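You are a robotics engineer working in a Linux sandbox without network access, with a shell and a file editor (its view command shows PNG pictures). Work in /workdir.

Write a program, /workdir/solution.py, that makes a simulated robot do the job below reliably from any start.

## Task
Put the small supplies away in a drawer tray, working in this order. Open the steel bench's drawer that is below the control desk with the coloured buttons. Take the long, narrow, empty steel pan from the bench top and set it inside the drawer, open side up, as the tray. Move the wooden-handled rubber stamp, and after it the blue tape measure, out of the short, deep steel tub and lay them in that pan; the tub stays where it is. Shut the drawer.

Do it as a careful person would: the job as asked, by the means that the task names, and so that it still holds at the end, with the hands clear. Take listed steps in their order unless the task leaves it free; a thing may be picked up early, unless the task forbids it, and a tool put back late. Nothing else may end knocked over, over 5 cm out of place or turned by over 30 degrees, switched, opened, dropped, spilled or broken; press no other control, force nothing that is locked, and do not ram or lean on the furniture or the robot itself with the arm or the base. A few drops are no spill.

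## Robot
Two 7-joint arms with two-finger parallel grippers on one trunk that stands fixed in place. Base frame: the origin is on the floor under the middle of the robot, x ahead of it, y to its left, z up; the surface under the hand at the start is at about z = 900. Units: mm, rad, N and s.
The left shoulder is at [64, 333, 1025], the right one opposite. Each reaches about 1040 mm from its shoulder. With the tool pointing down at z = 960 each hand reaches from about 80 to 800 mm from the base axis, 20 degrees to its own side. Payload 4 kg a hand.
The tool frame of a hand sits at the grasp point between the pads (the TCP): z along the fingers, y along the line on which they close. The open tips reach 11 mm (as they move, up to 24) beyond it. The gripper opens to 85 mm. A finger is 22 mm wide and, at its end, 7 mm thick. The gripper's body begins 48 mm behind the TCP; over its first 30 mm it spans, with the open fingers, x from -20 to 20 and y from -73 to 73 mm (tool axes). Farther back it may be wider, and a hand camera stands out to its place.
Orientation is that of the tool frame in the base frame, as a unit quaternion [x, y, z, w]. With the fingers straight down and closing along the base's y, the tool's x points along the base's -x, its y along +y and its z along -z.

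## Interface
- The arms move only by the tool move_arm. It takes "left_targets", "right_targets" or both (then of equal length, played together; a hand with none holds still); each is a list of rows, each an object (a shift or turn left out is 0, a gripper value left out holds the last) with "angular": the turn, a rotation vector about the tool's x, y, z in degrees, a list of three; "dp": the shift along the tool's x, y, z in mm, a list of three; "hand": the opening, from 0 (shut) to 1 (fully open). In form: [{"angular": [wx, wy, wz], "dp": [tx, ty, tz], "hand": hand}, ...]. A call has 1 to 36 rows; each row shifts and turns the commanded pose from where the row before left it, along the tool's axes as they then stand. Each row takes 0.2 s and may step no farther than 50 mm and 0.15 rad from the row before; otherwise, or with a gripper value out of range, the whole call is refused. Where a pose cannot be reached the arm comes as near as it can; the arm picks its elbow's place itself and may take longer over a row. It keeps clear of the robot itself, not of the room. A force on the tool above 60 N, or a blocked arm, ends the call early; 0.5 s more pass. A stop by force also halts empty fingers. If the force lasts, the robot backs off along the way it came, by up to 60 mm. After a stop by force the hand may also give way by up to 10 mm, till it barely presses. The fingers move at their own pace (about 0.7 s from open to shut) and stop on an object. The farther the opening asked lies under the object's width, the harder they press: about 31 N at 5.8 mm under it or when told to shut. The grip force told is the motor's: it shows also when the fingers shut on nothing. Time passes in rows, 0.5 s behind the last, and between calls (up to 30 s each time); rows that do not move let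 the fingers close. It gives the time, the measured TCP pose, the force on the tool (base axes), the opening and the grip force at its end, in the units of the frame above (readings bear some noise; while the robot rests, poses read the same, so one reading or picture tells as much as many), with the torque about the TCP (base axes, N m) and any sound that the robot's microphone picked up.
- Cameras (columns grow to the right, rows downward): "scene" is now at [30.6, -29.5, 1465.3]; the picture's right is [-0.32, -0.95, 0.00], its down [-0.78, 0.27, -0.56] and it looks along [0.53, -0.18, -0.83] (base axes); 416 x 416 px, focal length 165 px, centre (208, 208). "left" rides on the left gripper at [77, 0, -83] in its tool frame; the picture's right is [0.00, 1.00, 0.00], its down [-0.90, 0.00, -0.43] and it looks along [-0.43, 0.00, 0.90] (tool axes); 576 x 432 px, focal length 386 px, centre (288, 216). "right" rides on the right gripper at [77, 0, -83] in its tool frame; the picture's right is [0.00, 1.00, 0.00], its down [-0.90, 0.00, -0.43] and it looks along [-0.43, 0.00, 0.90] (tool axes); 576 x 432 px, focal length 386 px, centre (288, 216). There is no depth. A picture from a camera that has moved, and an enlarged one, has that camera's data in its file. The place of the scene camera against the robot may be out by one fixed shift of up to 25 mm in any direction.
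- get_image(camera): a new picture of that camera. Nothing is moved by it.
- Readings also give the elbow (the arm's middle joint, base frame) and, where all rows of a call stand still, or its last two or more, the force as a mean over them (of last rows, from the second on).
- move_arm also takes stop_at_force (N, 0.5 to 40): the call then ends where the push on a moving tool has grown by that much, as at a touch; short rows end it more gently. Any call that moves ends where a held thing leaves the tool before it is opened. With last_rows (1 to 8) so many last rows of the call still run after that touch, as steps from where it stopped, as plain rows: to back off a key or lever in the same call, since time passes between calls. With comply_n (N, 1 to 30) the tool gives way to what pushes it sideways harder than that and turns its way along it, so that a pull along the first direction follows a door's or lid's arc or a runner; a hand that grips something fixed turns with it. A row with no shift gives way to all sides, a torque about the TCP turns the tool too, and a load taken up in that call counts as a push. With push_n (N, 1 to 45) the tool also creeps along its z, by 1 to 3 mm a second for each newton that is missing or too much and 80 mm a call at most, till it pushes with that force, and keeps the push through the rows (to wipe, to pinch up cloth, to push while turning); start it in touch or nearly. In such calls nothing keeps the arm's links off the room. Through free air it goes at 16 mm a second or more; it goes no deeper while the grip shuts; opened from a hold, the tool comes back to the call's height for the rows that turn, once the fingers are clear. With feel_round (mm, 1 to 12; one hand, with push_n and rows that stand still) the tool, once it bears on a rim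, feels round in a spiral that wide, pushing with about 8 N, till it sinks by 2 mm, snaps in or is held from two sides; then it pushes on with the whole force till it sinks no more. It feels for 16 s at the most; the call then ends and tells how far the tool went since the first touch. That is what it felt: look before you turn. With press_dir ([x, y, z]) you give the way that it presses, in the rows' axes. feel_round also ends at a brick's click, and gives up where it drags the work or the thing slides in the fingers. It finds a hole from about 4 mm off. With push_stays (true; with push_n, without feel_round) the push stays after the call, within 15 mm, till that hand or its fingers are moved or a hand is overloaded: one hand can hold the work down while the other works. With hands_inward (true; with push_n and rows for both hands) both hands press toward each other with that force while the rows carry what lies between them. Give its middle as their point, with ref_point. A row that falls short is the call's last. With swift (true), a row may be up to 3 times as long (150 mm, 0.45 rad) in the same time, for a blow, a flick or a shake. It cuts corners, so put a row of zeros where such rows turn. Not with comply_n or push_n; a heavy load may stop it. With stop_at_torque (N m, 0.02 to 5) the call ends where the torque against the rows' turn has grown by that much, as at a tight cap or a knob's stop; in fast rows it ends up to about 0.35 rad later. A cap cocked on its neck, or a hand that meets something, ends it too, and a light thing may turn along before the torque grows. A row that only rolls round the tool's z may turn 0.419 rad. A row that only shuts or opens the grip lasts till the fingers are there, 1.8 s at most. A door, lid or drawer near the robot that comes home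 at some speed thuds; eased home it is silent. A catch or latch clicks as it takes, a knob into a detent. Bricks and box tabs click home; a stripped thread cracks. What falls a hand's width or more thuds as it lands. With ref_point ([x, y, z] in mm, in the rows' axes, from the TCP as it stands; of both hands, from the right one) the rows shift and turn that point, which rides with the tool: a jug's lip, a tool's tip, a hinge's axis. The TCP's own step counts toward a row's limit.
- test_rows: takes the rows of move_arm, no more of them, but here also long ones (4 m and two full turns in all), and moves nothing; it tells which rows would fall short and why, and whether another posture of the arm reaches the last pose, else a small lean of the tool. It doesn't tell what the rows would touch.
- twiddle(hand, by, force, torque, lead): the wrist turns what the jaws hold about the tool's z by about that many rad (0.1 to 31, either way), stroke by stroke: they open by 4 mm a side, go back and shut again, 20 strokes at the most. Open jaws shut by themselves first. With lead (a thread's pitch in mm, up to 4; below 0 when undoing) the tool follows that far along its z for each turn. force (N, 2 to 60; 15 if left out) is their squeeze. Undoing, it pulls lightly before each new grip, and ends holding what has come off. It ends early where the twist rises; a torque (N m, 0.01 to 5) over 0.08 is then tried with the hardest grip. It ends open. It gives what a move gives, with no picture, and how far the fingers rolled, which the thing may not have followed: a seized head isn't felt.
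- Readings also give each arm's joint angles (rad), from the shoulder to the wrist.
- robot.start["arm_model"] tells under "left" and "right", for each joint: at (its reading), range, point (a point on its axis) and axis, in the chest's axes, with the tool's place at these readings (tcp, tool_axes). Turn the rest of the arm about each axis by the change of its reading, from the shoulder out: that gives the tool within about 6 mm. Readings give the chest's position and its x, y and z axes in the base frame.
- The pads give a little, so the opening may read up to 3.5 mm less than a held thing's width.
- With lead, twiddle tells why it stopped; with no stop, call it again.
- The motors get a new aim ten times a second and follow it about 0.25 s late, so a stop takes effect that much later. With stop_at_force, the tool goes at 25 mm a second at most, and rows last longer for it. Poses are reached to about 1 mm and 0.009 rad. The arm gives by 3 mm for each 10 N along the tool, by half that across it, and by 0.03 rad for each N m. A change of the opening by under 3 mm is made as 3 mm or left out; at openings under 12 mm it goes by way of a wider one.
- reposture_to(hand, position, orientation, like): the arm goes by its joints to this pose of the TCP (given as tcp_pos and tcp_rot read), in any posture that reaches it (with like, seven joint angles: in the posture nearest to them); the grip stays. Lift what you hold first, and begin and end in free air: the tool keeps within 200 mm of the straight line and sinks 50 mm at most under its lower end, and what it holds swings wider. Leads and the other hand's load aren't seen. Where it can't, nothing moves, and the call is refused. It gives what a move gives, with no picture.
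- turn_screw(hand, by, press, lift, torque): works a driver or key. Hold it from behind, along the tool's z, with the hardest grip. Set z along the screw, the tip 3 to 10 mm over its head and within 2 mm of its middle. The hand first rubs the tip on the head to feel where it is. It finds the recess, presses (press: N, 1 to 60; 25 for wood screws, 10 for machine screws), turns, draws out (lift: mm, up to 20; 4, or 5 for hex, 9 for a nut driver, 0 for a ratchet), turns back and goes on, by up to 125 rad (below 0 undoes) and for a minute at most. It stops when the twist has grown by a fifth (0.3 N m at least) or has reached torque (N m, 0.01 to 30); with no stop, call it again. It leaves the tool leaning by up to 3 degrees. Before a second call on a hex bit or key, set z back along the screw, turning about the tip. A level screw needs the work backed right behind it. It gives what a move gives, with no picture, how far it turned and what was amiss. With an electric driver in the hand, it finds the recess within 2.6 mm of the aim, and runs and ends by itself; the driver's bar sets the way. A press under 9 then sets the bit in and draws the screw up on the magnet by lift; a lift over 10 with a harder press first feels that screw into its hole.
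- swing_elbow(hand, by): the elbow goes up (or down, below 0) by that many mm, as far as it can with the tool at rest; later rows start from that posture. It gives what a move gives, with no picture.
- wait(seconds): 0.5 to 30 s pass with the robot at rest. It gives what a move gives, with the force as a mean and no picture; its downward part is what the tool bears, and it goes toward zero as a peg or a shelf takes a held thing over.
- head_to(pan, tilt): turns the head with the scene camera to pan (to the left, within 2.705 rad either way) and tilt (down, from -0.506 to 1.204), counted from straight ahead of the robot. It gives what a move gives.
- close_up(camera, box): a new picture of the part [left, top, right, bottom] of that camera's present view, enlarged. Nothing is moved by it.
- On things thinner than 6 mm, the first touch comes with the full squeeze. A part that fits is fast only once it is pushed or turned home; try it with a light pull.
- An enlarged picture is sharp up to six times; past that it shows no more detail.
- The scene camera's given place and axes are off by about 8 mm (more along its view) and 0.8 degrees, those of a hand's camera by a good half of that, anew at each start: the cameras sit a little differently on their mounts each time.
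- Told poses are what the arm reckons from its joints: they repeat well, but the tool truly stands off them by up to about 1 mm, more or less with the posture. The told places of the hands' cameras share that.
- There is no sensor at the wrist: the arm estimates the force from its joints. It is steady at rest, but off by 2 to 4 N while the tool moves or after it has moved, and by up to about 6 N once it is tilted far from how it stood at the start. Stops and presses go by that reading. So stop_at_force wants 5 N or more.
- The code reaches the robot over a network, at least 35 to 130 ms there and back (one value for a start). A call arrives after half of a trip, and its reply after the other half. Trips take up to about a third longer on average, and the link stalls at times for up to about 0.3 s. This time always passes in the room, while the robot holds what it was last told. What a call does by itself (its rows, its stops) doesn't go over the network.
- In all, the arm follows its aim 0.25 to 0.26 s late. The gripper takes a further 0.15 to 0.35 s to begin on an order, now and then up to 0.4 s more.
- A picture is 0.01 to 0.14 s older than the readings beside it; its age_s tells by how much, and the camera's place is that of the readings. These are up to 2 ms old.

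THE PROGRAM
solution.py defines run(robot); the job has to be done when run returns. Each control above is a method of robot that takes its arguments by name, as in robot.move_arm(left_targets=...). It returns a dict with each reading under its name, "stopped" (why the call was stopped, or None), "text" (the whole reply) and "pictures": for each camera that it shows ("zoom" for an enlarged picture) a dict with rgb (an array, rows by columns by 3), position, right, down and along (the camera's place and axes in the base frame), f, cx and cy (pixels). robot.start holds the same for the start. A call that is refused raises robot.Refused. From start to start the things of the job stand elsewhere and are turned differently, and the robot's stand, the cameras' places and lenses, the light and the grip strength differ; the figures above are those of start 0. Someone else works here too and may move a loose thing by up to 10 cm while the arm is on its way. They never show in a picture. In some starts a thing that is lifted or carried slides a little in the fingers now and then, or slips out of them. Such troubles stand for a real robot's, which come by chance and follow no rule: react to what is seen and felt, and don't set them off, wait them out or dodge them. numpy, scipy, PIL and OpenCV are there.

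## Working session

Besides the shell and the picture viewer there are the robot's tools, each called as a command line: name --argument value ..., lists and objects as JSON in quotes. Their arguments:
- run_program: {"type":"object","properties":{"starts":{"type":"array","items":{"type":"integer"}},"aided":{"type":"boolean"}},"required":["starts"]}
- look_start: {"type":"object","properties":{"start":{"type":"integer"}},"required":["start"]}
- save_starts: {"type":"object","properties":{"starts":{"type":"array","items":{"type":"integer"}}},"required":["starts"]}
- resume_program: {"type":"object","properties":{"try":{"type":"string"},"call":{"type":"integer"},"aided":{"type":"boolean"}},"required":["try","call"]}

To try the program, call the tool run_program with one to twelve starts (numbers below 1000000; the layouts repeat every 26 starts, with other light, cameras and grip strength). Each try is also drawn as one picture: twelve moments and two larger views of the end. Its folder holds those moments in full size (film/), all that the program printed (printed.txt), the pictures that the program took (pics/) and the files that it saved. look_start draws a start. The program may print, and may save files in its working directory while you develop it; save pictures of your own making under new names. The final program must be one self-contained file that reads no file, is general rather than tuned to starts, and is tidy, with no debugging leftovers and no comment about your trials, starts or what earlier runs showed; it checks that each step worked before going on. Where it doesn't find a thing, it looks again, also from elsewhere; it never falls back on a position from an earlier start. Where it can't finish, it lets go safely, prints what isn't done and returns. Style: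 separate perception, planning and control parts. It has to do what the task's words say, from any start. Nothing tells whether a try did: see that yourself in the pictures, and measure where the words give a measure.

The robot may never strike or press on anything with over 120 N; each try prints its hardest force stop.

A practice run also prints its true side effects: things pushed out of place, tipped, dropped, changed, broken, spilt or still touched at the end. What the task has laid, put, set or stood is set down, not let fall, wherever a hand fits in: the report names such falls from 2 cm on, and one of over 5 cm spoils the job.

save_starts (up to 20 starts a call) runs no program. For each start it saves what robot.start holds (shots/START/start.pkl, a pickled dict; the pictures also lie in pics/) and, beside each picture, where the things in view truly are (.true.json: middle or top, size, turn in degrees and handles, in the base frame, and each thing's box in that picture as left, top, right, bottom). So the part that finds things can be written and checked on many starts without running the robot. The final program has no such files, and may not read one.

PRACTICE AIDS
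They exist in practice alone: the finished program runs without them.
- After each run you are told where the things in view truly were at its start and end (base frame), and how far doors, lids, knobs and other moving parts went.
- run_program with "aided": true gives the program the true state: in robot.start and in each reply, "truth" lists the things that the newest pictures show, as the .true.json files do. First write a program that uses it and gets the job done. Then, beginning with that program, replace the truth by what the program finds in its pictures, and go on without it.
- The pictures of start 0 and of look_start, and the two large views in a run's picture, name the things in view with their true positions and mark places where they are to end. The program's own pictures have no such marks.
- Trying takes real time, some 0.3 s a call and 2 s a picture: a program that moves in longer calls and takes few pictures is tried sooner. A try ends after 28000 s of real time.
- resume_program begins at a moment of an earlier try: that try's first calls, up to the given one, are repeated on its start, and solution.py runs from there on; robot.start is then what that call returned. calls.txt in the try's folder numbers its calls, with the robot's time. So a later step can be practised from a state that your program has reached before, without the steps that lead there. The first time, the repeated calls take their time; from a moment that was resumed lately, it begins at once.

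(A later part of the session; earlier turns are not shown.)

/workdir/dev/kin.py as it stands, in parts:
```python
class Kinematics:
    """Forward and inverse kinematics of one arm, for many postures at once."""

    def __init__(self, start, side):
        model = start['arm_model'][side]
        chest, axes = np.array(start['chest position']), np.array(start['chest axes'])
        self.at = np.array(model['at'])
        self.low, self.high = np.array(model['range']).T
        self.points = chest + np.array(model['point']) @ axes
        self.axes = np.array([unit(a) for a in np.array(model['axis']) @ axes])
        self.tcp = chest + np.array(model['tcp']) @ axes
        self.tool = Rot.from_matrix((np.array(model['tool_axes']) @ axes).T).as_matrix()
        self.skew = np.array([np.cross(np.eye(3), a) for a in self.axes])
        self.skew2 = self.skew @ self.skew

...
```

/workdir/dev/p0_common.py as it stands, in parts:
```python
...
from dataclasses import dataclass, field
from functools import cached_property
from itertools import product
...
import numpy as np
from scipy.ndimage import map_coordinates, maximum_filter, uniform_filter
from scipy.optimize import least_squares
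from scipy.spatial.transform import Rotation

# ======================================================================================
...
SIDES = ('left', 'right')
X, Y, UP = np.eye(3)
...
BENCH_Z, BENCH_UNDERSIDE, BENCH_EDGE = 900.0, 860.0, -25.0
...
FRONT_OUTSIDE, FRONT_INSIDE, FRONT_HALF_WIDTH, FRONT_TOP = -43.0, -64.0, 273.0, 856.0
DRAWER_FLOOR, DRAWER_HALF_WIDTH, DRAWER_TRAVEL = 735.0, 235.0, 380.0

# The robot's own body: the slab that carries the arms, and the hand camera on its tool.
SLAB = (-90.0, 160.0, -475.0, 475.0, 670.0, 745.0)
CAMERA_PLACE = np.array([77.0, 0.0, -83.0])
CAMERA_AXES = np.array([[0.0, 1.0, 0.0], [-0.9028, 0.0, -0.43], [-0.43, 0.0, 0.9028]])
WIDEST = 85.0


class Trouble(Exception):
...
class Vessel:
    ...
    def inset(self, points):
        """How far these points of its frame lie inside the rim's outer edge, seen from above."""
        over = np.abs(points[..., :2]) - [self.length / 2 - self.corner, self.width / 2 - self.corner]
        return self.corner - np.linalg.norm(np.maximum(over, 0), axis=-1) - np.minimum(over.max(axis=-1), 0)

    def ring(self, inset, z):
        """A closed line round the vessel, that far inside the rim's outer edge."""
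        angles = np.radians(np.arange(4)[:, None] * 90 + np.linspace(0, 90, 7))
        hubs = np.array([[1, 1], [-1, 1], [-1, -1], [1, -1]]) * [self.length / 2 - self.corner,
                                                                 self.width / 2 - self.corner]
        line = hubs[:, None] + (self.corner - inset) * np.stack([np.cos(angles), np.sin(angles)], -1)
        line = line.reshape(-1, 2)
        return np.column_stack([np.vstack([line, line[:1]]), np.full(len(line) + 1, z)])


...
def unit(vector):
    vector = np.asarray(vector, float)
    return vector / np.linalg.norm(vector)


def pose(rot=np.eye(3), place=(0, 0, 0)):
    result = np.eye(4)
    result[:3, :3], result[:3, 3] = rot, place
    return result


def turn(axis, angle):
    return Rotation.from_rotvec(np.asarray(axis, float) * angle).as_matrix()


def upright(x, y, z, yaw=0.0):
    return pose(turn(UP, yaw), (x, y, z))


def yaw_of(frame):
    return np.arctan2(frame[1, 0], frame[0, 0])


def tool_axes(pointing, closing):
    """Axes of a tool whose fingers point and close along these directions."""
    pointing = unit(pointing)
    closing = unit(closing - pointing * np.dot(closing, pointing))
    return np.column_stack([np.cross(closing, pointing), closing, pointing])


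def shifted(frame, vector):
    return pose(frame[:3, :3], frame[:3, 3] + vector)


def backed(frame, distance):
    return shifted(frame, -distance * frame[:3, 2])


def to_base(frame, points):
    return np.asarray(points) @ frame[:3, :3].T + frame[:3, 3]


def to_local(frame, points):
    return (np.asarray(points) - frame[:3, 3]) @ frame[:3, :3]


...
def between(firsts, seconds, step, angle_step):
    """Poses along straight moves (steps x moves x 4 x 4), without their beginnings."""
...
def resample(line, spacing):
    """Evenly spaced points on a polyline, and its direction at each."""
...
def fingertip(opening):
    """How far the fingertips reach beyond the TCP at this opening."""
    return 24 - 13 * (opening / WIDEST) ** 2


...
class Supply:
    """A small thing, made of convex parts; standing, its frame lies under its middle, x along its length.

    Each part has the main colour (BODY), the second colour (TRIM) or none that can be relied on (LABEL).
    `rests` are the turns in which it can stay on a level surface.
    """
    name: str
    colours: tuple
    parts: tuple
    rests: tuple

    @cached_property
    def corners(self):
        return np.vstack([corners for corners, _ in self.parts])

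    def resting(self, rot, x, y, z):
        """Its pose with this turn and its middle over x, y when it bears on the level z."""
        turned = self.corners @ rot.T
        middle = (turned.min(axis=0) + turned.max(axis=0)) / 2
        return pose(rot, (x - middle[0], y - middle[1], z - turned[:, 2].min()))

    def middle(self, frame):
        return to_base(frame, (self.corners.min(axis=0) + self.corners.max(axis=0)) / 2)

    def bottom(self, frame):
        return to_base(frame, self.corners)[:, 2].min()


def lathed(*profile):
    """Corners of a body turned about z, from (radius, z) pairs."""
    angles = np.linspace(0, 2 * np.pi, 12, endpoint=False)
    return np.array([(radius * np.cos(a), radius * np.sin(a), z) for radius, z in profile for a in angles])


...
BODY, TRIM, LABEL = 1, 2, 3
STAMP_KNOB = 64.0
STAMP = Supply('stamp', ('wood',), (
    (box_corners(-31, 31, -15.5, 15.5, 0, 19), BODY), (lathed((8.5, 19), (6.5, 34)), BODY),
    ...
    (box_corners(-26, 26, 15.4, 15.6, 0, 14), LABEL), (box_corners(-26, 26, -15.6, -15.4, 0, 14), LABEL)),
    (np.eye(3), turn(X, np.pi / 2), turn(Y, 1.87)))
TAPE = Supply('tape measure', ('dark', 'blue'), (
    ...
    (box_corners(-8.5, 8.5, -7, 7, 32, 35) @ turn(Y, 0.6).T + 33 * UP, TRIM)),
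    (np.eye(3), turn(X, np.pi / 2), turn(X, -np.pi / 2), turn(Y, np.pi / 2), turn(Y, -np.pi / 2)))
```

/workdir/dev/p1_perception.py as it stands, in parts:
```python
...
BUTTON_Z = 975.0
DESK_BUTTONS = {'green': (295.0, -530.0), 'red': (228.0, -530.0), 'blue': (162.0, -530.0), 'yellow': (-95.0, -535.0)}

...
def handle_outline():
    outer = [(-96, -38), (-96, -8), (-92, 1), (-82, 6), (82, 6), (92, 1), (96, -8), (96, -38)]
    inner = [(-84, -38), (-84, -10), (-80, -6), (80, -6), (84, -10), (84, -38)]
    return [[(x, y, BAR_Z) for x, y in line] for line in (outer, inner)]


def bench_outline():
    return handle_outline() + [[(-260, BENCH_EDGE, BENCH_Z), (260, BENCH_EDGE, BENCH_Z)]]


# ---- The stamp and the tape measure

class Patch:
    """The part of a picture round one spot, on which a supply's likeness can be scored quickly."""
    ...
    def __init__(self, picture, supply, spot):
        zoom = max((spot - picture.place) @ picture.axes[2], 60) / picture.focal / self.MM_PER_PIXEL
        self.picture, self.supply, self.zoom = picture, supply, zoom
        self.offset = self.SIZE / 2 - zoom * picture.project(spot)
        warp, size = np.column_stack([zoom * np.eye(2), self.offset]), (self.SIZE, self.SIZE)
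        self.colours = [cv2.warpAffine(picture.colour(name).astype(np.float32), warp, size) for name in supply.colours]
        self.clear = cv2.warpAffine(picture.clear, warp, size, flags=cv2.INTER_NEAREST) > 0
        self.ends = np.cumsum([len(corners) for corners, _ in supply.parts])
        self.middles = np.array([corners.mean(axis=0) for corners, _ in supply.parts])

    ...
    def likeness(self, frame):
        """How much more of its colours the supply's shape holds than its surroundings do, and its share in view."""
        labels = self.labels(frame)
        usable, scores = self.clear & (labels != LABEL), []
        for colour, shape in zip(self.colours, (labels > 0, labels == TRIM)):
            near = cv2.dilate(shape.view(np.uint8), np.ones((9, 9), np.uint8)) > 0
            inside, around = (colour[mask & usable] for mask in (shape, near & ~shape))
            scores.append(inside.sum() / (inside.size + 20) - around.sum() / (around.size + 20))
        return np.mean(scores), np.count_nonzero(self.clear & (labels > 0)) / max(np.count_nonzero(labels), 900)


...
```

View /workdir/v/a.png

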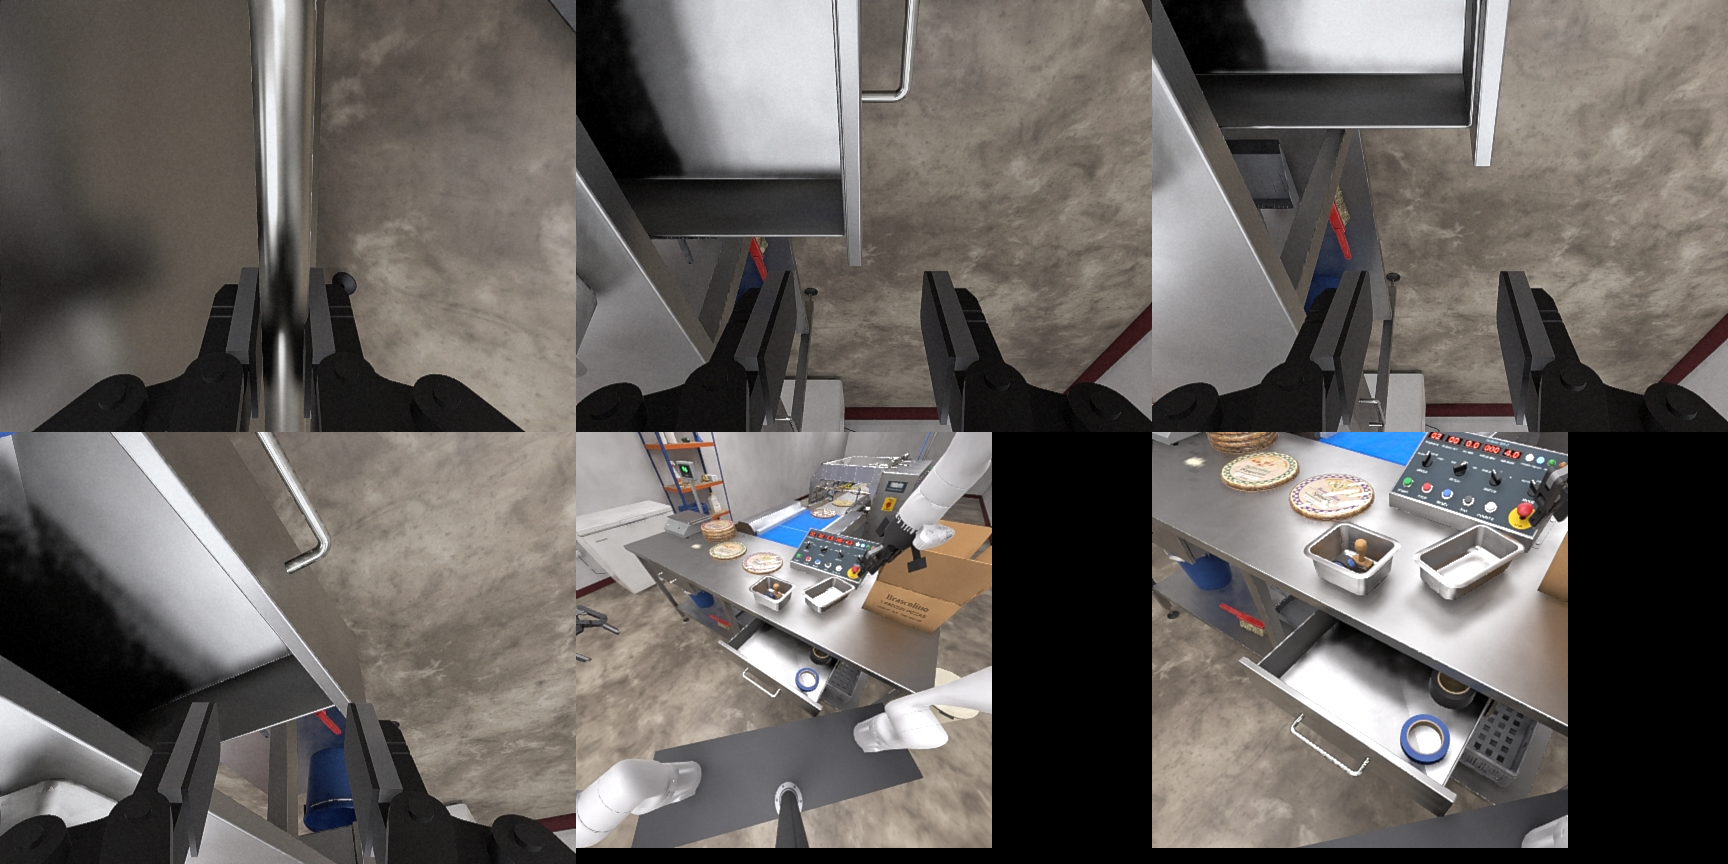

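```bash
cd /workdir && cat > dev/p2_planning.py <<'E'


# ======================================================================================
# Planning
# ======================================================================================

FAR = 60.0              # clearances beyond this do not matter
LINK_RADIUS = 48.0
SHOULDER, ELBOW, WRIST, FLANGE = 1, 3, 5, 6
WRIST_BEHIND_TCP = 309.5
PARKED = {'left': np.array([-1.22, -0.15, 0, 1.5, 0, 1.79, 0]), 'right': np.array([-1.22, -0.15, 0, 1.5, 0, 1.79, 0])}


# ---- What stands in the way: each solid is a function that gives the distance of points from it

def block(frame, *bounds):
    low, high = np.reshape(bounds, (3, 2)).T

    def distance(points):
        over = np.abs(to_local(frame, points) - (low + high) / 2) - (high - low) / 2
        return np.linalg.norm(np.maximum(over, 0), axis=-1) + np.minimum(over.max(axis=-1), 0)
    return distance


def from_segment(points, first, last):
    share = ((points - first) * (last - first)).sum(axis=-1) / np.square(last - first).sum(axis=-1)
    return np.linalg.norm(points - first - np.clip(share, 0, 1)[..., None] * (last - first), axis=-1)


def rod(first, last, radius):
    return lambda points: from_segment(points, np.asarray(first, float), np.asarray(last, float)) - radius


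def shell(vessel, frame):
    profile = np.array([(1, vessel.height - 3), (vessel.flange - 1, vessel.height - 1), (vessel.floor_inset, 3), (150, 3)])

    def distance(points):
        local = to_local(frame, points)
        section = np.stack([vessel.inset(local), local[..., 2]], -1)
        return np.min([from_segment(section, a, b) for a, b in zip(profile, profile[1:])], axis=0) - 1
    return distance


def solid(thing, frame):
    if isinstance(thing, Vessel):
        return shell(thing, frame)
    parts = [block(frame, *np.column_stack([corners.min(axis=0), corners.max(axis=0)]).ravel())
             for corners, kind in thing.parts if kind != LABEL]
    return lambda points: np.min([part(points) for part in parts], axis=0)


@dataclass
class Scene:
    """What is known of the room: the bench's frame, how far the drawer is out, and where the things are."""
    bench: np.ndarray = None
    opening: float = 0.0
    places: dict = field(default_factory=dict)
    rolls: list = field(default_factory=list)

    def drawer(self, opening=None):
        """The drawer's frame; it is the bench's frame when the drawer is shut."""
        return self.bench @ pose(place=(self.opening if opening is None else opening) * Y)

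    def widest_opening(self):
        """How far the drawer can come out before its runners end or its front nears the robot."""
        slab, front = block(np.eye(4), *SLAB), np.linspace(-1, 1, 60)[:, None] * FRONT_HALF_WIDTH * X
        front = front + [0, FRONT_OUTSIDE, SLAB[5] - 10]
        free = [d for d in np.arange(0, DRAWER_TRAVEL - 45) if slab(to_base(self.drawer(d), front)).min() > 7]
        return float(np.argmax(np.diff([*free, np.inf]) > 1)) if free else 0.0

    def furniture(self):
        if self.bench is None:
            return [lambda points: np.minimum(points[..., 2] - 1060, 800 - np.linalg.norm(points[..., :2], axis=-1))]
        return [block(self.bench, BENCH_RIGHT_END, 2000, -1500, BENCH_EDGE, BENCH_UNDERSIDE, BENCH_Z),
                block(self.bench, *DESK), block(self.bench, *CASE), block(self.bench, *CASE_FLAPS),
                block(self.bench, 330, 2000, -1500, BENCH_EDGE - 20, BENCH_Z, BENCH_Z + 90)]

    def drawer_solids(self):
        if self.bench is None:
            return []
        frame, half = self.drawer(), DRAWER_HALF_WIDTH
        handle = to_base(frame, [(-90, FRONT_OUTSIDE, BAR_Z), (-90, 0, BAR_Z), (90, 0, BAR_Z), (90, FRONT_OUTSIDE, BAR_Z)])
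        return [block(frame, -FRONT_HALF_WIDTH, FRONT_HALF_WIDTH, FRONT_INSIDE, FRONT_OUTSIDE, 715, FRONT_TOP),
                block(frame, -half, half, -560, FRONT_INSIDE, 715, DRAWER_FLOOR),
                block(frame, half, half + 15, -560, FRONT_INSIDE, 715, FRONT_TOP),
                block(frame, -half - 15, -half, -560, FRONT_INSIDE, 715, FRONT_TOP),
                *(rod(first, last, BAR_THICKNESS / 2) for first, last in zip(handle, handle[1:])),
                *(block(frame, x - ROLL_RADIUS, x + ROLL_RADIUS, y - ROLL_RADIUS, y + ROLL_RADIUS, 715, top)
                  for x, y, top in self.rolls)]

    def solids(self, without=None):
        """All that is in the way, but for one thing or, given DRAWER, the drawer with what is in it."""
        things = [solid(thing, frame) for thing, frame in self.places.items()
                  if thing is not without and not (without is DRAWER and frame[2, 3] < BENCH_UNDERSIDE)]
        return self.furniture() + things + ([] if without is DRAWER else self.drawer_solids())

    def solids_on_routes(self):
        """The same with a layer on the bench as high as its loose things, wherever they may be by now."""
        if self.bench is None:
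            return self.solids()
        return self.solids() + [block(self.bench, BENCH_RIGHT_END, 2000, -1500, BENCH_EDGE - 30, BENCH_Z, BENCH_Z + 82)]


def clearance(solids, points, radii):
    """The least gap between each set of balls (... x balls x 3) and the solids."""
    return np.minimum(np.min([(distance(points) - radii).min(axis=-1) for distance in solids], axis=0), FAR)


@cache
def hand_balls(opening, spacing):
    """Balls (x, y, z, radius) in the tool frame that cover the hand; those of the fingers are points on their skin."""
    half, tip = opening / 2, fingertip(opening)
    skin = [(half, tip - 30), (half, tip), (half + 7, tip), (half + 12, tip - 6), (half + 12, tip - 35),
            (half + 31, tip - 41), (half + 35, tip - 49), (62 + 7 * opening / WIDEST, -76)]
    marks = np.vstack([resample(skin, spacing)[0], skin[1:]])
    balls = [(across * (11 if z > tip - 37 else 14), way * y, z, 0)
             for (y, z), across, way in product(marks, (-1, 0, 1) if spacing < 10 else (-1, 1), (-1, 1))]
    balls += [(0, y, -72, 24) for y in (-44, -22, 0, 22, 44)] + [(0, 0, z, 42) for z in (-110, -135, -160)]
    balls += [(83, y, -99, 21) for y in (-11, 11)] + [(55, 0, -105, 18), (-40, 0, -92, 17), (-40, 0, -110, 17)]
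    return np.array(balls + [(62, y, -142, 27) for y in (-25, 0, 25)], float)


def load_balls(thing, hold):
    """Points on a held thing (hold is its pose in the tool frame), but for those near what it stands on."""
    if isinstance(thing, Vessel):
        rings = thing.ring(0, thing.height), thing.ring(thing.flange, thing.height - 8), thing.ring(thing.floor_inset - 3, 12)
        points = np.vstack([resample(ring, 22)[0] for ring in rings])
    else:
        points = thing.corners[::2]
    return np.column_stack([to_base(hold, points), np.zeros(len(points))])


def placed(balls, tools):
    """The balls' middles for each of these tool poses."""
    return balls[..., :3] @ np.swapaxes(tools[..., :3, :3], -1, -2) + tools[..., None, :3, 3]


# ---- The arms

class Kinematics:
    """Forward and inverse kinematics of one arm, for many postures at once."""

    def __init__(self, start, side):
        model = start['arm_model'][side]
        chest, axes = np.array(start['chest position']), np.array(start['chest axes'])
        self.at = np.array(model['at'])
        self.low, self.high = np.array(model['range']).T
        self.points = chest + np.array(model['point']) @ axes
        self.axes = np.array([unit(axis) for axis in np.array(model['axis']) @ axes])
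        self.tool = pose(Rotation.from_matrix((np.array(model['tool_axes']) @ axes).T).as_matrix(),
                         chest + np.array(model['tcp']) @ axes)
        self.skews = np.array([np.cross(np.eye(3), axis) for axis in self.axes])

    def forward(self, postures):
        """Tool poses, joint points and joint axes of these postures."""
        angles = np.atleast_2d(postures) - self.at
        frames = np.tile(np.eye(4), (len(angles), 1, 1))
        points, axes = np.empty((2, len(angles), 7, 3))
        for joint, skew in enumerate(self.skews):
            rot, angle = frames[:, :3, :3], angles[:, joint, None, None]
            points[:, joint], axes[:, joint] = rot @ self.points[joint] + frames[:, :3, 3], rot @ self.axes[joint]
            frames[:, :3, :3] = rot @ (np.eye(3) + np.sin(angle) * skew + (1 - np.cos(angle)) * (skew @ skew))
            frames[:, :3, 3] = points[:, joint] - frames[:, :3, :3] @ self.points[joint]
        return frames @ self.tool, points, axes

    def solve(self, postures, tools, rounds, margin):
        """Damped least squares from these postures to these tool poses; also tells which of them arrived."""
        low, high = self.low + margin, self.high - margin
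        for step in range(rounds + 1):
            now, points, axes = self.forward(postures)
            spin = Rotation.from_matrix(tools[..., :3, :3] @ now[:, :3, :3].transpose(0, 2, 1)).as_rotvec()
            error = np.hstack([(tools[..., :3, 3] - now[:, :3, 3]) / 300, spin])
            size = np.linalg.norm(error, axis=1)
            if step == rounds or size.max() < 1e-3:
                return postures, size < 4e-3
            slopes = np.concatenate([np.cross(axes, now[:, None, :3, 3] - points) / 300, axes], axis=2)
            for _ in range(2):
                gram = slopes.transpose(0, 2, 1) @ slopes + (1e-4 + 0.05 * size[:, None, None] ** 2) * np.eye(6)
                change = (slopes @ np.linalg.solve(gram, error[..., None]))[..., 0]
                stuck = ((postures <= low) & (change < 0)) | ((postures >= high) & (change > 0))
                if not stuck.any():
                    break
                slopes = slopes * ~stuck[..., None]
            change *= np.minimum(1, 0.5 / np.maximum(np.abs(change).max(axis=1, keepdims=True), 1e-9))
            postures = np.clip(postures + change, low, high)

    def leeway(self, postures):
        return np.minimum(postures - self.low, self.high - postures).min(axis=-1)

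    def stretch(self, tools):
        """Distance from the shoulder to the wrist for these tool poses."""
        return np.linalg.norm(tools[..., :3, 3] - WRIST_BEHIND_TCP * tools[..., :3, 2] - self.points[SHOULDER], axis=-1)

    def clearance(self, postures, solids, balls):
        """The least gap of the links and of these balls on the tool from the solids and from the upper arm."""
        tools, joints, _ = self.forward(postures)
        links = [np.linspace(joints[:, a], joints[:, b], count, axis=1)[:, skip:]
                 for a, b, count, skip in ((SHOULDER, ELBOW, 7, 3), (ELBOW, WRIST, 6, 1), (WRIST, FLANGE, 4, 1))]
        least = clearance(solids, np.hstack(links), LINK_RADIUS)
        upper_arm = rod(joints[:, None, SHOULDER], joints[:, None, ELBOW], LINK_RADIUS)
        return np.minimum(least, clearance([*solids, upper_arm], placed(balls, tools), balls[..., 3]))


@dataclass
class Stroke:
    """Tool poses to pass through in straight moves. The hand holds something from `grip` to `release`."""
    poses: list
    cost: float
    opening: float = WIDEST
    width: float = 0.0
    grip: int = 0
    release: int = 0
    hold: np.ndarray = None
    load: np.ndarray = None


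@dataclass
class Plan:
    side: str
    stroke: Stroke
    posture: np.ndarray
    cost: float


class Planner:
    """Picks the arm, the posture and the stroke for a step, and finds routes between postures."""
    LEAST_GAP = 1.5

    def __init__(self, start, scene):
        self.arms = {side: Kinematics(start, side) for side in SIDES}
        self.scene = scene
        self.random = np.random.default_rng(0)

    def body(self, side, other_posture=None):
        """The robot's own solids as one arm meets them; the other arm is parked unless its posture is given."""
        other = SIDES[side == 'left']
        tools, joints, _ = self.arms[other].forward(PARKED[other] if other_posture is None else other_posture)
        chain = [joints[0, SHOULDER], joints[0, ELBOW], joints[0, WRIST], tools[0, :3, 3]]
        return [block(np.eye(4), *SLAB), rod((0, 0, 700), (0, 0, 1400), 35), rod((0, 0, 1420), (10, 0, 1480), 75),
                *(rod(arm.points[SHOULDER] - 300 * UP, arm.points[SHOULDER], 52) for arm in self.arms.values()),
                *(rod(first, last, radius) for first, last, radius in zip(chain, chain[1:], (55, 55, 75)))]

    def hand_gap(self, stroke, handled, step):
        """The least gap that the hand and its load keep along a stroke, tried at steps of this length."""
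        poses, around, others = np.array(stroke.poses), self.scene.solids(), self.scene.solids(handled)
        slab = [block(np.eye(4), *SLAB)]

        def least(first, last, solids, balls):
            legs = (between(poses[i:i + 1], poses[i + 1:i + 2], step, step / 150)[:, 0] for i in range(first, last))
            return clearance(solids + slab, placed(balls, np.vstack([poses[first:first + 1], *legs])), balls[:, 3]).min()

        empty = hand_balls(stroke.opening, 6)
        if stroke.release == 0:
            return least(0, len(poses) - 1, around, empty)
        gaps = [least(0, stroke.grip, others if isinstance(handled, Supply) else around, empty) if stroke.grip else FAR,
                least(stroke.release, len(poses) - 1, others, empty)]
        if min(gaps) >= self.LEAST_GAP:
            gaps.append(least(stroke.grip, stroke.release, others, hand_balls(stroke.width, 12)))
            if stroke.load is not None:
                gaps.append(least(stroke.grip, stroke.release, others, stroke.load))
        return min(gaps)

    def follow(self, side, strokes, seeds, handled):
        """Runs the arm through each stroke from its seed posture: the first postures, and what each costs."""
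        arm, poses = self.arms[side], np.array([stroke.poses for stroke in strokes])
        solids = self.scene.furniture() + self.body(side)
        firsts, fine = arm.solve(seeds, poses[:, 0], 30, 0.1)
        costs, alive = np.full(len(seeds), np.inf), np.nonzero(fine)[0]
        now, leeway, gaps = firsts[alive], arm.leeway(firsts), np.full(len(seeds), FAR)
        balls = hand_balls(WIDEST, 100)[-14:]
        for leg in range(poses.shape[1]):
            for tools in between(poses[:, max(leg - 1, 0)], poses[:, leg], 45, 0.16):
                if len(alive) == 0:
                    return firsts, costs
                before = now
                now, fine = arm.solve(now, tools[alive], 5, 0.02)
                leeway[alive] = np.minimum(leeway[alive], arm.leeway(now))
                gaps[alive] = np.minimum(gaps[alive], arm.clearance(now, solids, balls) + 10)
                fine &= (gaps[alive] > 12) & (leeway[alive] > 0.05) & (np.abs(now - before).max(axis=1) < 0.6)
                now, alive = now[fine], alive[fine]
        costs[alive] = 8 * np.maximum(0.35 - leeway[alive], 0) + 0.03 * np.maximum(45 - gaps[alive], 0)
        return firsts, costs

    def plans(self, strokes, postures, handled=None, only=None):
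        """Ways to make one of the strokes, cheapest first. With `only`, that arm goes on from where it is."""
        queue = []
        for side in [only] if only else SIDES:
            stretch = self.arms[side].stretch(np.array([stroke.poses for stroke in strokes]))
            strain = 0.03 * (np.maximum(stretch.max(axis=1) - 690, 0) + np.maximum(340 - stretch.min(axis=1), 0))
            change = 0.12 * np.abs(postures[SIDES[side == 'left']] - PARKED[SIDES[side == 'left']]).sum()
            queue += [(stroke.cost + strain[i] + change, side, stroke) for i, stroke in enumerate(strokes)
                      if stretch[i].min() > 262 and stretch[i].max() < 729]
        queue.sort(key=lambda item: item[0])
        found, gaps, batches = [], {}, 0
        while queue and not (found and (batches >= 3 or min(plan.cost for plan in found) < queue[0][0] + 0.6)):
            batch = []
            while queue and len(batch) < 20:
                cost, side, stroke = queue.pop(0)
                if id(stroke) not in gaps:
                    rough = self.hand_gap(stroke, handled, 1000)
                    gaps[id(stroke)] = rough if rough < self.LEAST_GAP else self.hand_gap(stroke, handled, 12)
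                if gaps[id(stroke)] >= self.LEAST_GAP:
                    batch.append((cost + 0.3 * max(9 - gaps[id(stroke)], 0), side, stroke))
            for side in SIDES:
                found += self.postured([item for item in batch if item[1] == side], postures[side], handled, only)
            batches += bool(found)
        return sorted(found, key=lambda plan: plan.cost)

    def postured(self, items, posture, handled, only):
        """The best posture in which to begin each of these strokes of one arm."""
        if not items:
            return []
        side, count = items[0][1], 1 if only else 14
        seeds = self.random.uniform([-3, -1.2, -3, 0.4, -3, -2, -3], [3, 1.2, 3, 2.2, 3, 2, 3], (len(items), count, 7))
        seeds[:, 1:count // 2] = 0.6 * posture + 0.4 * seeds[:, 1:count // 2]
        seeds[:, 0] = posture
        strokes = [stroke for _, _, stroke in items for _ in range(count)]
        firsts, costs = self.follow(side, strokes, seeds.reshape(-1, 7), handled)
        costs = (costs + 0.12 * np.abs(firsts - posture).sum(axis=1)).reshape(-1, count)
        return [Plan(side, stroke, firsts[i * count + costs[i].argmin()], cost + costs[i].min())
                for i, (cost, _, stroke) in enumerate(items) if np.isfinite(costs[i].min())]

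    def route(self, side, postures, goal, balls):
        """Postures that lead to the goal in straight joint moves, clear of everything; None if none are found."""
        arm, start = self.arms[side], postures[side]
        solids = self.scene.solids_on_routes() + self.body(side, postures[SIDES[side == 'left']])
        ends = np.array([start, goal])
        end_tools, end_gaps = arm.forward(ends)[0], np.minimum(arm.clearance(ends, solids, balls), 12) - 2

        def free(path):
            away = np.linalg.norm(arm.forward(path)[0][:, None, :3, 3] - end_tools[:, :3, 3], axis=-1)
            return arm.clearance(path, solids, balls) >= np.minimum((end_gaps + 0.2 * away).min(axis=1), 35)

        raised = [arm.solve(ends, np.array([shifted(tool, rise * UP) for tool in end_tools]), 12, 0.05)[0]
                  for rise in (70, 160)]
        mixes = np.linspace(start, goal, 160) + self.random.normal(size=(160, 7)) * np.tile([[0.25], [0.6]], (80, 1))
        nodes = np.clip(np.vstack([*raised, PARKED[side], mixes]), arm.low + 0.05, arm.high - 0.05)
        nodes = np.vstack([ends, nodes[free(nodes)]])
        lengths, passed = np.linalg.norm(nodes[:, None] - nodes, axis=-1) ** 1.1 + 0.5, set()
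        for _ in range(150):
            before, path = dijkstra(lengths, indices=1, return_predecessors=True)[1], [0]
            while path[-1] > 1 or len(path) == 1:
                path.append(before[path[-1]])
            if path[-1] < 0:
                break
            for a, b in set(zip(path, path[1:])) - passed:
                if not free(np.linspace(nodes[a], nodes[b], int(np.abs(nodes[a] - nodes[b]).max() / 0.05) + 2)).all():
                    lengths[a, b] = lengths[b, a] = np.inf
                    break
                passed.add((a, b))
            else:
                return nodes[path]
        return None


# ---- Strokes

def headings(count):
    return [turn(UP, 2 * np.pi * i / count) for i in range(count)]


def look_strokes(spot, distance, spread=1.0, apart_from=()):
    """Poses in which a hand's camera looks down on a spot, the steeper the better, and away from earlier views."""
    strokes = []
    for lean, around in [(0, np.eye(3)), *product((0.22 * spread, 0.44 * spread), headings(8))]:
        along = around @ turn(Y, lean) @ -UP
        for heading, nearer in product(headings(8), (1.0, 0.8)):
            place = spot - nearer * distance * along
            if all(np.linalg.norm(place - other) > 0.3 * distance for other in apart_from):
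                rot = np.roll(tool_axes(along, heading @ Y), 0, axis=1) @ CAMERA_AXES
                strokes.append(Stroke([pose(rot, place - rot @ CAMERA_PLACE)], 4 * lean + 5 * (1 - nearer)))
    return strokes


def slide_strokes(scene, target):
    """Takes the drawer's handle from above and in front, and slides the drawer to the target or part of the way."""
    strokes, drawer, whole = [], scene.drawer(), target - scene.opening
    for short, tilt, swivel, offset, flip in product((0, 25, 60, abs(whole) / 2), (0.35, 0.55, 0.72, 0.9, 1.1),
                                                     (0, -0.35, 0.35), (0, -40, 40), (1, -1)):
        if short and short > abs(whole) - 20:
            continue
        closing = turn(X, -tilt) @ Y
        pointing = turn(closing, swivel) @ turn(X, -tilt) @ -UP
        grasp = drawer @ pose(tool_axes(pointing, flip * closing), np.array([offset, 0, BAR_Z]) - 4 * pointing)
        end = shifted(grasp, (whole - np.sign(whole) * short) * drawer[:3, 1])
        cost = 1.5 * abs(tilt - 0.6) + 1.5 * abs(swivel) + abs(offset) / 100 + short / 14
        strokes.append(Stroke([backed(grasp, 65), grasp, end, backed(end, 65)], cost, 34.0, BAR_THICKNESS, 1, 2))
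    return strokes


def pan_holds():
    """Tool poses in the pan's frame, astride its wall and leaning with it, so that the pan hangs level."""
    holds = []
    for quarter, swivel, flip in product(range(4), (0, -0.25, 0.25, -0.5, 0.5), (1, -1)):
        around = turn(UP, quarter * np.pi / 2)
        closing = turn(Y, 0.32) @ X
        pointing = turn(closing, swivel) @ turn(Y, 0.32) @ -UP
        rim = np.array([(PAN.width if quarter % 2 else PAN.length) / 2 - 7, 0, PAN.height])
        tool = pose(around) @ pose(tool_axes(pointing, flip * closing), rim + 30 * (turn(Y, 0.32) @ -UP))
        holds.append((tool, 50.0, 13.0, 2 * abs(swivel) + 0.5 * (quarter % 2)))
    return holds


def supply_holds(supply, frame):
    """Tool poses in a supply's frame, with the opening to come with, the width that is gripped and a cost."""
    holds, up = [], frame[2, :3]
    for middle, closing, width, cost in supply.grips:
        if abs(closing @ up) > 0.4:
            continue
        down = -unit(up - closing * (closing @ up))
        height = to_base(frame, middle)[2] - supply.bottom(frame)
        for tilt, rise, flip in product((0, -0.25, 0.25, -0.45, 0.45, -0.62, 0.62), (0, 6, 11), (1, -1)):
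            opening = min(width + 13, WIDEST)
            pointing = turn(closing, tilt) @ down
            lift = max(fingertip(width) + 4 + 11 * abs(np.sin(tilt)) - height, 0) + rise
            tool = pose(tool_axes(pointing, flip * closing), middle - lift * pointing)
            holds.append((tool, opening, width, cost + 1.5 * abs(tilt) + 0.1 * rise + (0.7 if tilt * flip > 0 else 0)))
    return holds


def carried(start, goal, level, spin):
    """Poses of a thing that is lifted to a level, carried and turned by `spin` about the vertical, and lowered."""
    path = []
    for share in np.linspace(0, 1, 4):
        place = (1 - share) * start[:3, 3] + share * goal[:3, 3]
        rot = turn(UP, (share - 1) * spin) @ goal[:3, :3] if share else start[:3, :3]
        path.append(pose(rot, (place[0], place[1], max(level, place[2] + 10))))
    return [start, *path, goal]


def spin_between(start, goal):
    """The turn about the vertical that brings one pose nearest to another."""
    change = goal[:3, :3] @ start[:3, :3].T
    return np.arctan2(change[1, 0] - change[0, 1], change[0, 0] + change[1, 1])


def carry_strokes(thing, start, holds, goals, levels, held=False):
    """Strokes that take a thing from the start, or have it already, and set it down at one of the goals."""
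    strokes, foot = [], start[2, 3] - thing.bottom(start)
    paths = [(np.array(carried(start, goal, level + foot, spin)), goal_cost + level_cost + 0.35 * abs(spin))
             for (goal, goal_cost), (level, level_cost) in product(goals, levels)
             for spin in spin_between(start, goal) + np.array([0, 2, -2]) * np.pi if abs(spin) < 3.7]
    for tool, opening, width, hold_cost in holds:
        hold = np.linalg.inv(tool)
        load = load_balls(thing, hold)
        load = load[to_base(start @ tool, load[:, :3])[:, 2] > thing.bottom(start) + 10]
        for path, cost in paths:
            poses = list(path @ tool)
            away = [backed(poses[-1], 45), shifted(backed(poses[-1], 45), 50 * UP)]
            lead = [] if held else [shifted(backed(poses[0], 55), 40 * UP), backed(poses[0], 55)]
            strokes.append(Stroke(lead + poses + away, hold_cost + cost, opening, width, len(lead),
                                  len(lead) + len(poses) - 1, hold, load))
    return strokes


def pan_goals(scene):
    """Poses of the pan on the drawer's floor: lengthwise along the front, in the middle of the free stretch."""
    depth = FRONT_INSIDE - min((scene.opening + FRONT_INSIDE - BENCH_EDGE) / 2, PAN.width / 2 + 24)
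    ends = sorted([(-DRAWER_HALF_WIDTH, -DRAWER_HALF_WIDTH), (DRAWER_HALF_WIDTH, DRAWER_HALF_WIDTH),
                   *((x - ROLL_RADIUS, x + ROLL_RADIUS) for x, y, _ in scene.rolls
                     if abs(y - depth) < PAN.width / 2 + ROLL_RADIUS + 10)])
    first, last = max(((a[1], b[0]) for a, b in zip(ends, ends[1:])), key=lambda span: span[1] - span[0])
    slack = max(last - first - PAN.length, 0) / 2
    return [(scene.drawer() @ upright((first + last) / 2 + share * slack, depth, DRAWER_FLOOR, yaw), abs(share))
            for share, yaw in product((0, -0.45, 0.45), (0, np.pi))]


def supply_goals(scene, supply, frame):
    """Poses of a supply at either end of the pan's floor, resting on the side that it has downward now."""
    pan = scene.places[PAN]
    rest = max(supply.rests, key=lambda rest: rest[2] @ frame[2, :3])
    goals = []
    for along, heading in product((-52, 52), headings(8)):
        x, y, z = to_base(pan, (along, 0, PAN.floor_thickness))
        goals.append((supply.resting(turn(UP, yaw_of(pan)) @ heading @ rest, x, y, z), 0.6 * abs(heading[0, 0] * heading[0, 1])))
    return goals
E
python3 - <<'E'
import numpy as np
C=np.array([[0.0, 1.0, 0.0], [-0.9028, 0.0, -0.43], [-0.43, 0.0, 0.9028]]); print(np.linalg.det(C))
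E
```

```text
0.99994784
```

```bash
cd /workdir && python3 - <<'E'
import re
def sub(f,a,b,n=1):
    s=open(f).read(); assert s.count(a)>=1,(f,a); open(f,'w').write(s.replace(a,b))
f='dev/p0_common.py'
sub(f,"from functools import cached_property","from functools import cache, cached_property")
sub(f,"from scipy.ndimage import map_coordinates, maximum_filter, uniform_filter\nfrom scipy.optimize import least_squares\n","from scipy.ndimage import map_coordinates\nfrom scipy.optimize import least_squares\nfrom scipy.sparse.csgraph import dijkstra\n")
sub(f,"DRAWER_FLOOR, DRAWER_HALF_WIDTH, DRAWER_TRAVEL = 735.0, 235.0, 380.0\n","""DRAWER_FLOOR, DRAWER_HALF_WIDTH, DRAWER_TRAVEL = 735.0, 235.0, 380.0
DRAWER = 'drawer'

# Bounds (x, x, y, y, z, z) of what stands at the back of the bench, and the rolls of tape in the drawer.
DESK = (-150.0, 370.0, -900.0, -485.0, 900.0, 1100.0)
CASE = (-525.0, -185.0, -750.0, -362.0, 900.0, 1070.0)
CASE_FLAPS = (-560.0, -160.0, -750.0, -320.0, 1070.0, 1225.0)
ROLL_RADIUS, ROLL_CORE, ROLL_HEIGHTS = 57.0, 38.0, (25.0, 48.0)
""")
sub(f,"CAMERA_AXES = np.array([[0.0, 1.0, 0.0], [-0.9028, 0.0, -0.43], [-0.43, 0.0, 0.9028]])","CAMERA_AXES = np.array([[0.0, 1.0, 0.0], [-0.90283, 0.0, -0.43], [-0.43, 0.0, 0.90283]])")
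sub(f,"""    def ring(self""","""    def bottom(self, frame):
        return to_base(frame, self.ring(self.floor_inset, 0))[:, 2].min()

    def ring(self""")
sub(f,"""    `rests` are the turns in which it can stay on a level surface.
""","""    `rests` are the turns in which it can stay on a level surface. Each of its `grips` gives the deepest
    place for the TCP, the line of closing, the width there, and how much higher the TCP may be.
""")
sub(f,"    rests: tuple\n","    rests: tuple\n    grips: tuple\n")
sub(f,"STAMP_KNOB = 64.0\n","")
sub(f,"    (np.eye(3), turn(X, np.pi / 2), turn(Y, 1.87)))","""    (np.eye(3), turn(X, np.pi / 2), turn(X, -np.pi / 2), turn(Y, 1.87), turn(Y, -1.87)),
    (*((64 * UP, turn(UP, angle) @ X, 31.0, 9.0) for angle in np.arange(6) * np.pi / 6),
     (12 * UP, X, 62.0, 6.0), (12 * UP, Y, 32.0, 12.0)))""")
sub(f,"    (np.eye(3), turn(X, np.pi / 2), turn(X, -np.pi / 2), turn(Y, np.pi / 2), turn(Y, -np.pi / 2)))","""    (np.eye(3), turn(X, np.pi / 2), turn(X, -np.pi / 2)),
    ((45 * UP, Y, 32.5, 27.0), (35 * UP, X, 68.0, 9.0), (33 * UP, UP, 66.0, 6.0)))""")

f='dev/p2_planning.py'
sub(f,"np.roll(tool_axes(along, heading @ Y), 0, axis=1) @ CAMERA_AXES","tool_axes(along, heading @ Y) @ CAMERA_AXES")
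sub(f,"PARKED = {'left': np.array([-1.22, -0.15, 0, 1.5, 0, 1.79, 0]), 'right': np.array([-1.22, -0.15, 0, 1.5, 0, 1.79, 0])}","PARKED = np.array([-1.22, -0.15, 0.0, 1.5, 0.0, 1.79, 0.0])\nOTHER = {'left': 'right', 'right': 'left'}")
sub(f,"""    def body(self, side, other_posture=None):
        \"\"\"The robot's own solids as one arm meets them; the other arm is parked unless its posture is given.\"\"\"
        other = SIDES[side == 'left']
        tools, joints, _ = self.arms[other].forward(PARKED[other] if other_posture is None else other_posture)""","""    def body(self, side, other_posture=PARKED):
        \"\"\"The robot's own solids as one arm meets them.\"\"\"
        tools, joints, _ = self.arms[OTHER[side]].forward(other_posture)""")
sub(f,"postures[SIDES[side == 'left']] - PARKED[SIDES[side == 'left']]","postures[OTHER[side]] - PARKED")
sub(f,"postures[SIDES[side == 'left']]","postures[OTHER[side]]")
sub(f,"PARKED[side]","PARKED")
s=open(f).read()
a=s.index("def supply_holds"); b=s.index("def carried")
s=s[:a]+'''def supply_holds(supply, frame):
    """Tool poses in a supply's frame, with the opening to come with, the width that is gripped and a cost."""
    holds, up = [], frame[2, :3]
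    heights = supply.corners @ up
    for deepest, closing, width, most_rise in supply.grips:
        if abs(closing @ up) > 0.4 or heights.max() - deepest @ up > 40:
            continue
        down = -unit(up - closing * (closing @ up))
        for tilt, rise, flip in product((0, -0.25, 0.25, -0.45, 0.45, -0.62, 0.62), np.linspace(0, most_rise, 4), (1, -1)):
            tip_drop = fingertip(width) * np.cos(tilt) + 11 * abs(np.sin(tilt)) + (width / 2 + 10) * abs(closing @ up)
            lift = max(heights.min() + 5 + tip_drop - deepest @ up, 0) + rise
            tool = pose(tool_axes(turn(closing, tilt) @ down, flip * closing), deepest - lift * down)
            camera_low = tool[:3, 0] @ up < -0.1
            holds.append((tool, min(width + 14, WIDEST), width, 1.5 * abs(tilt) + 0.06 * rise + 0.8 * camera_low))
    return holds


'''+s[b:]
s=s.replace('''    def hand_gap(self, stroke''','''    def roomy(self, holds, thing):
        """Those holds on a thing, as it lies, that leave room for the hand."""
        frame, solids = self.scene.places[thing], self.scene.solids(thing if isinstance(thing, Supply) else None)
        return [hold for hold in holds
                if clearance(solids, placed(balls := hand_balls(hold[1], 6), frame @ hold[0]), balls[:, 3]) >= self.LEAST_GAP]

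    def hand_gap(self, stroke''')
open(f,'w').write(s)

f='dev/p1_perception.py'
sub(f,"DESK_BUTTONS = {'green': (295.0, -530.0), 'red': (228.0, -530.0), 'blue': (162.0, -530.0), 'yellow': (-95.0, -535.0)}","DESK_BUTTONS = {'green': (295.0, -545.0), 'red': (226.0, -545.0), 'blue': (157.0, -545.0), 'yellow': (-90.0, -528.0)}")
sub(f,"""def bench_outline():
    return handle_outline() + [[(-260, BENCH_EDGE, BENCH_Z), (260, BENCH_EDGE, BENCH_Z)]]
""","""def bench_outline():
    return handle_outline() + [[(-300, BENCH_EDGE, BENCH_Z), (300, BENCH_EDGE, BENCH_Z)]]


def roll_outline(height):
    return [lathed((radius, height), count=36)[[*range(36), 0]] for radius in (ROLL_RADIUS - 0.5, ROLL_CORE)]
""")
sub(f,"""        self.ends = np.cumsum(""","""        light = cv2.warpAffine(np.log(picture.rgb + np.float32(25)), warp, size, borderMode=cv2.BORDER_REPLICATE)
        light = cv2.GaussianBlur(light, (0, 0), 0.9)
        across, along = (cv2.Sobel(light, -1, *way) / 8 for way in ((1, 0), (0, 1)))
        strength = (across ** 2 + along ** 2).mean(axis=2) + 0.02 ** 2
        self.edginess = [(a * b).mean(axis=2) / strength * self.clear
                         for a, b in ((across, across), (2 * across, along), (along, along))]
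        self.ends = np.cumsum(""")
sub(f,"""        return np.mean(scores), np.count""","""        outline = cv2.GaussianBlur((labels > 0).astype(np.float32), (5, 5), 0.8)
        across, along = cv2.Sobel(outline, -1, 1, 0), cv2.Sobel(outline, -1, 0, 1)
        weights = (across * across, across * along, along * along)
        on_edges = sum(map(np.vdot, weights, self.edginess)) / ((weights[0] + weights[2])[self.clear].sum() + 200)
        return (np.mean(scores) + on_edges) / 2, np.count""")
sub(f,"""How much more of its colours the supply's shape holds than its surroundings do, and its share in view.""","""How well the supply's colours and outline in this pose match the picture, and its share in view.""")
f='dev/p0_common.py'
sub(f,"def lathed(*profile):","def lathed(*profile, count=12):")
sub(f,"np.linspace(0, 2 * np.pi, 12, endpoint=False)","np.linspace(0, 2 * np.pi, count, endpoint=False)")
E
python3 t.py
```

```text
2 [0, 1] rubber stamp [  1.8   0.4 179.2] 904.0 1.0 0.69 1.0
2 [0, 1] tape measure [0.5 1.4 1.4] 904.0 1.0 0.61 0.9
2 [0] rubber stamp [ 2.8 -0.  -0.6] 904.0 1.0 0.68 0.5
2 [0] tape measure [0.9 1.8 3.9] 904.0 1.0 0.57 0.5
2 [1] rubber stamp [  1.8   1.1 179.6] 904.0 1.0 0.72 0.6
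2 [1] tape measure [0.9 1.1 0.4] 904.0 1.0 0.66 0.5
3 [6, 7] rubber stamp [-1.1 -1.1 -0.4] 904.0 1.0 0.71 1.1
3 [6, 7] tape measure [-0.4  2.6 -1.6] 907.1 1.0 0.48 1.0
3 [7] rubber stamp [ -2.5  -1.1 179.6] 904.0 1.0 0.68 0.6
3 [7] tape measure [-0.9 -0.7 -2.4] 904.0 1.0 0.44 0.5
0 [3, 4] rubber stamp [-4.6  0.4 -6.1] 904.0 1.0 0.56 1.2
0 [3, 4] tape measure [  6.1  13.4 101.5] 920.5 0.0 0.39 1.0
[20.8 -8.7 -0.8] 
[20.  -7.6 -0.6] 
[16.1 -7.7 -0.3] {'green': [[308.0, -554.0], [-13.0, -969.0]], 'red': [[-55.0, -600.0], [237.0, -553.0], [195.0, -966.0]], 'blue': [[168.0, -555.0], [16.0, -941.0], [33.0, -1007.0]], 'yellow': [[-76.0, -535.0]]}
```

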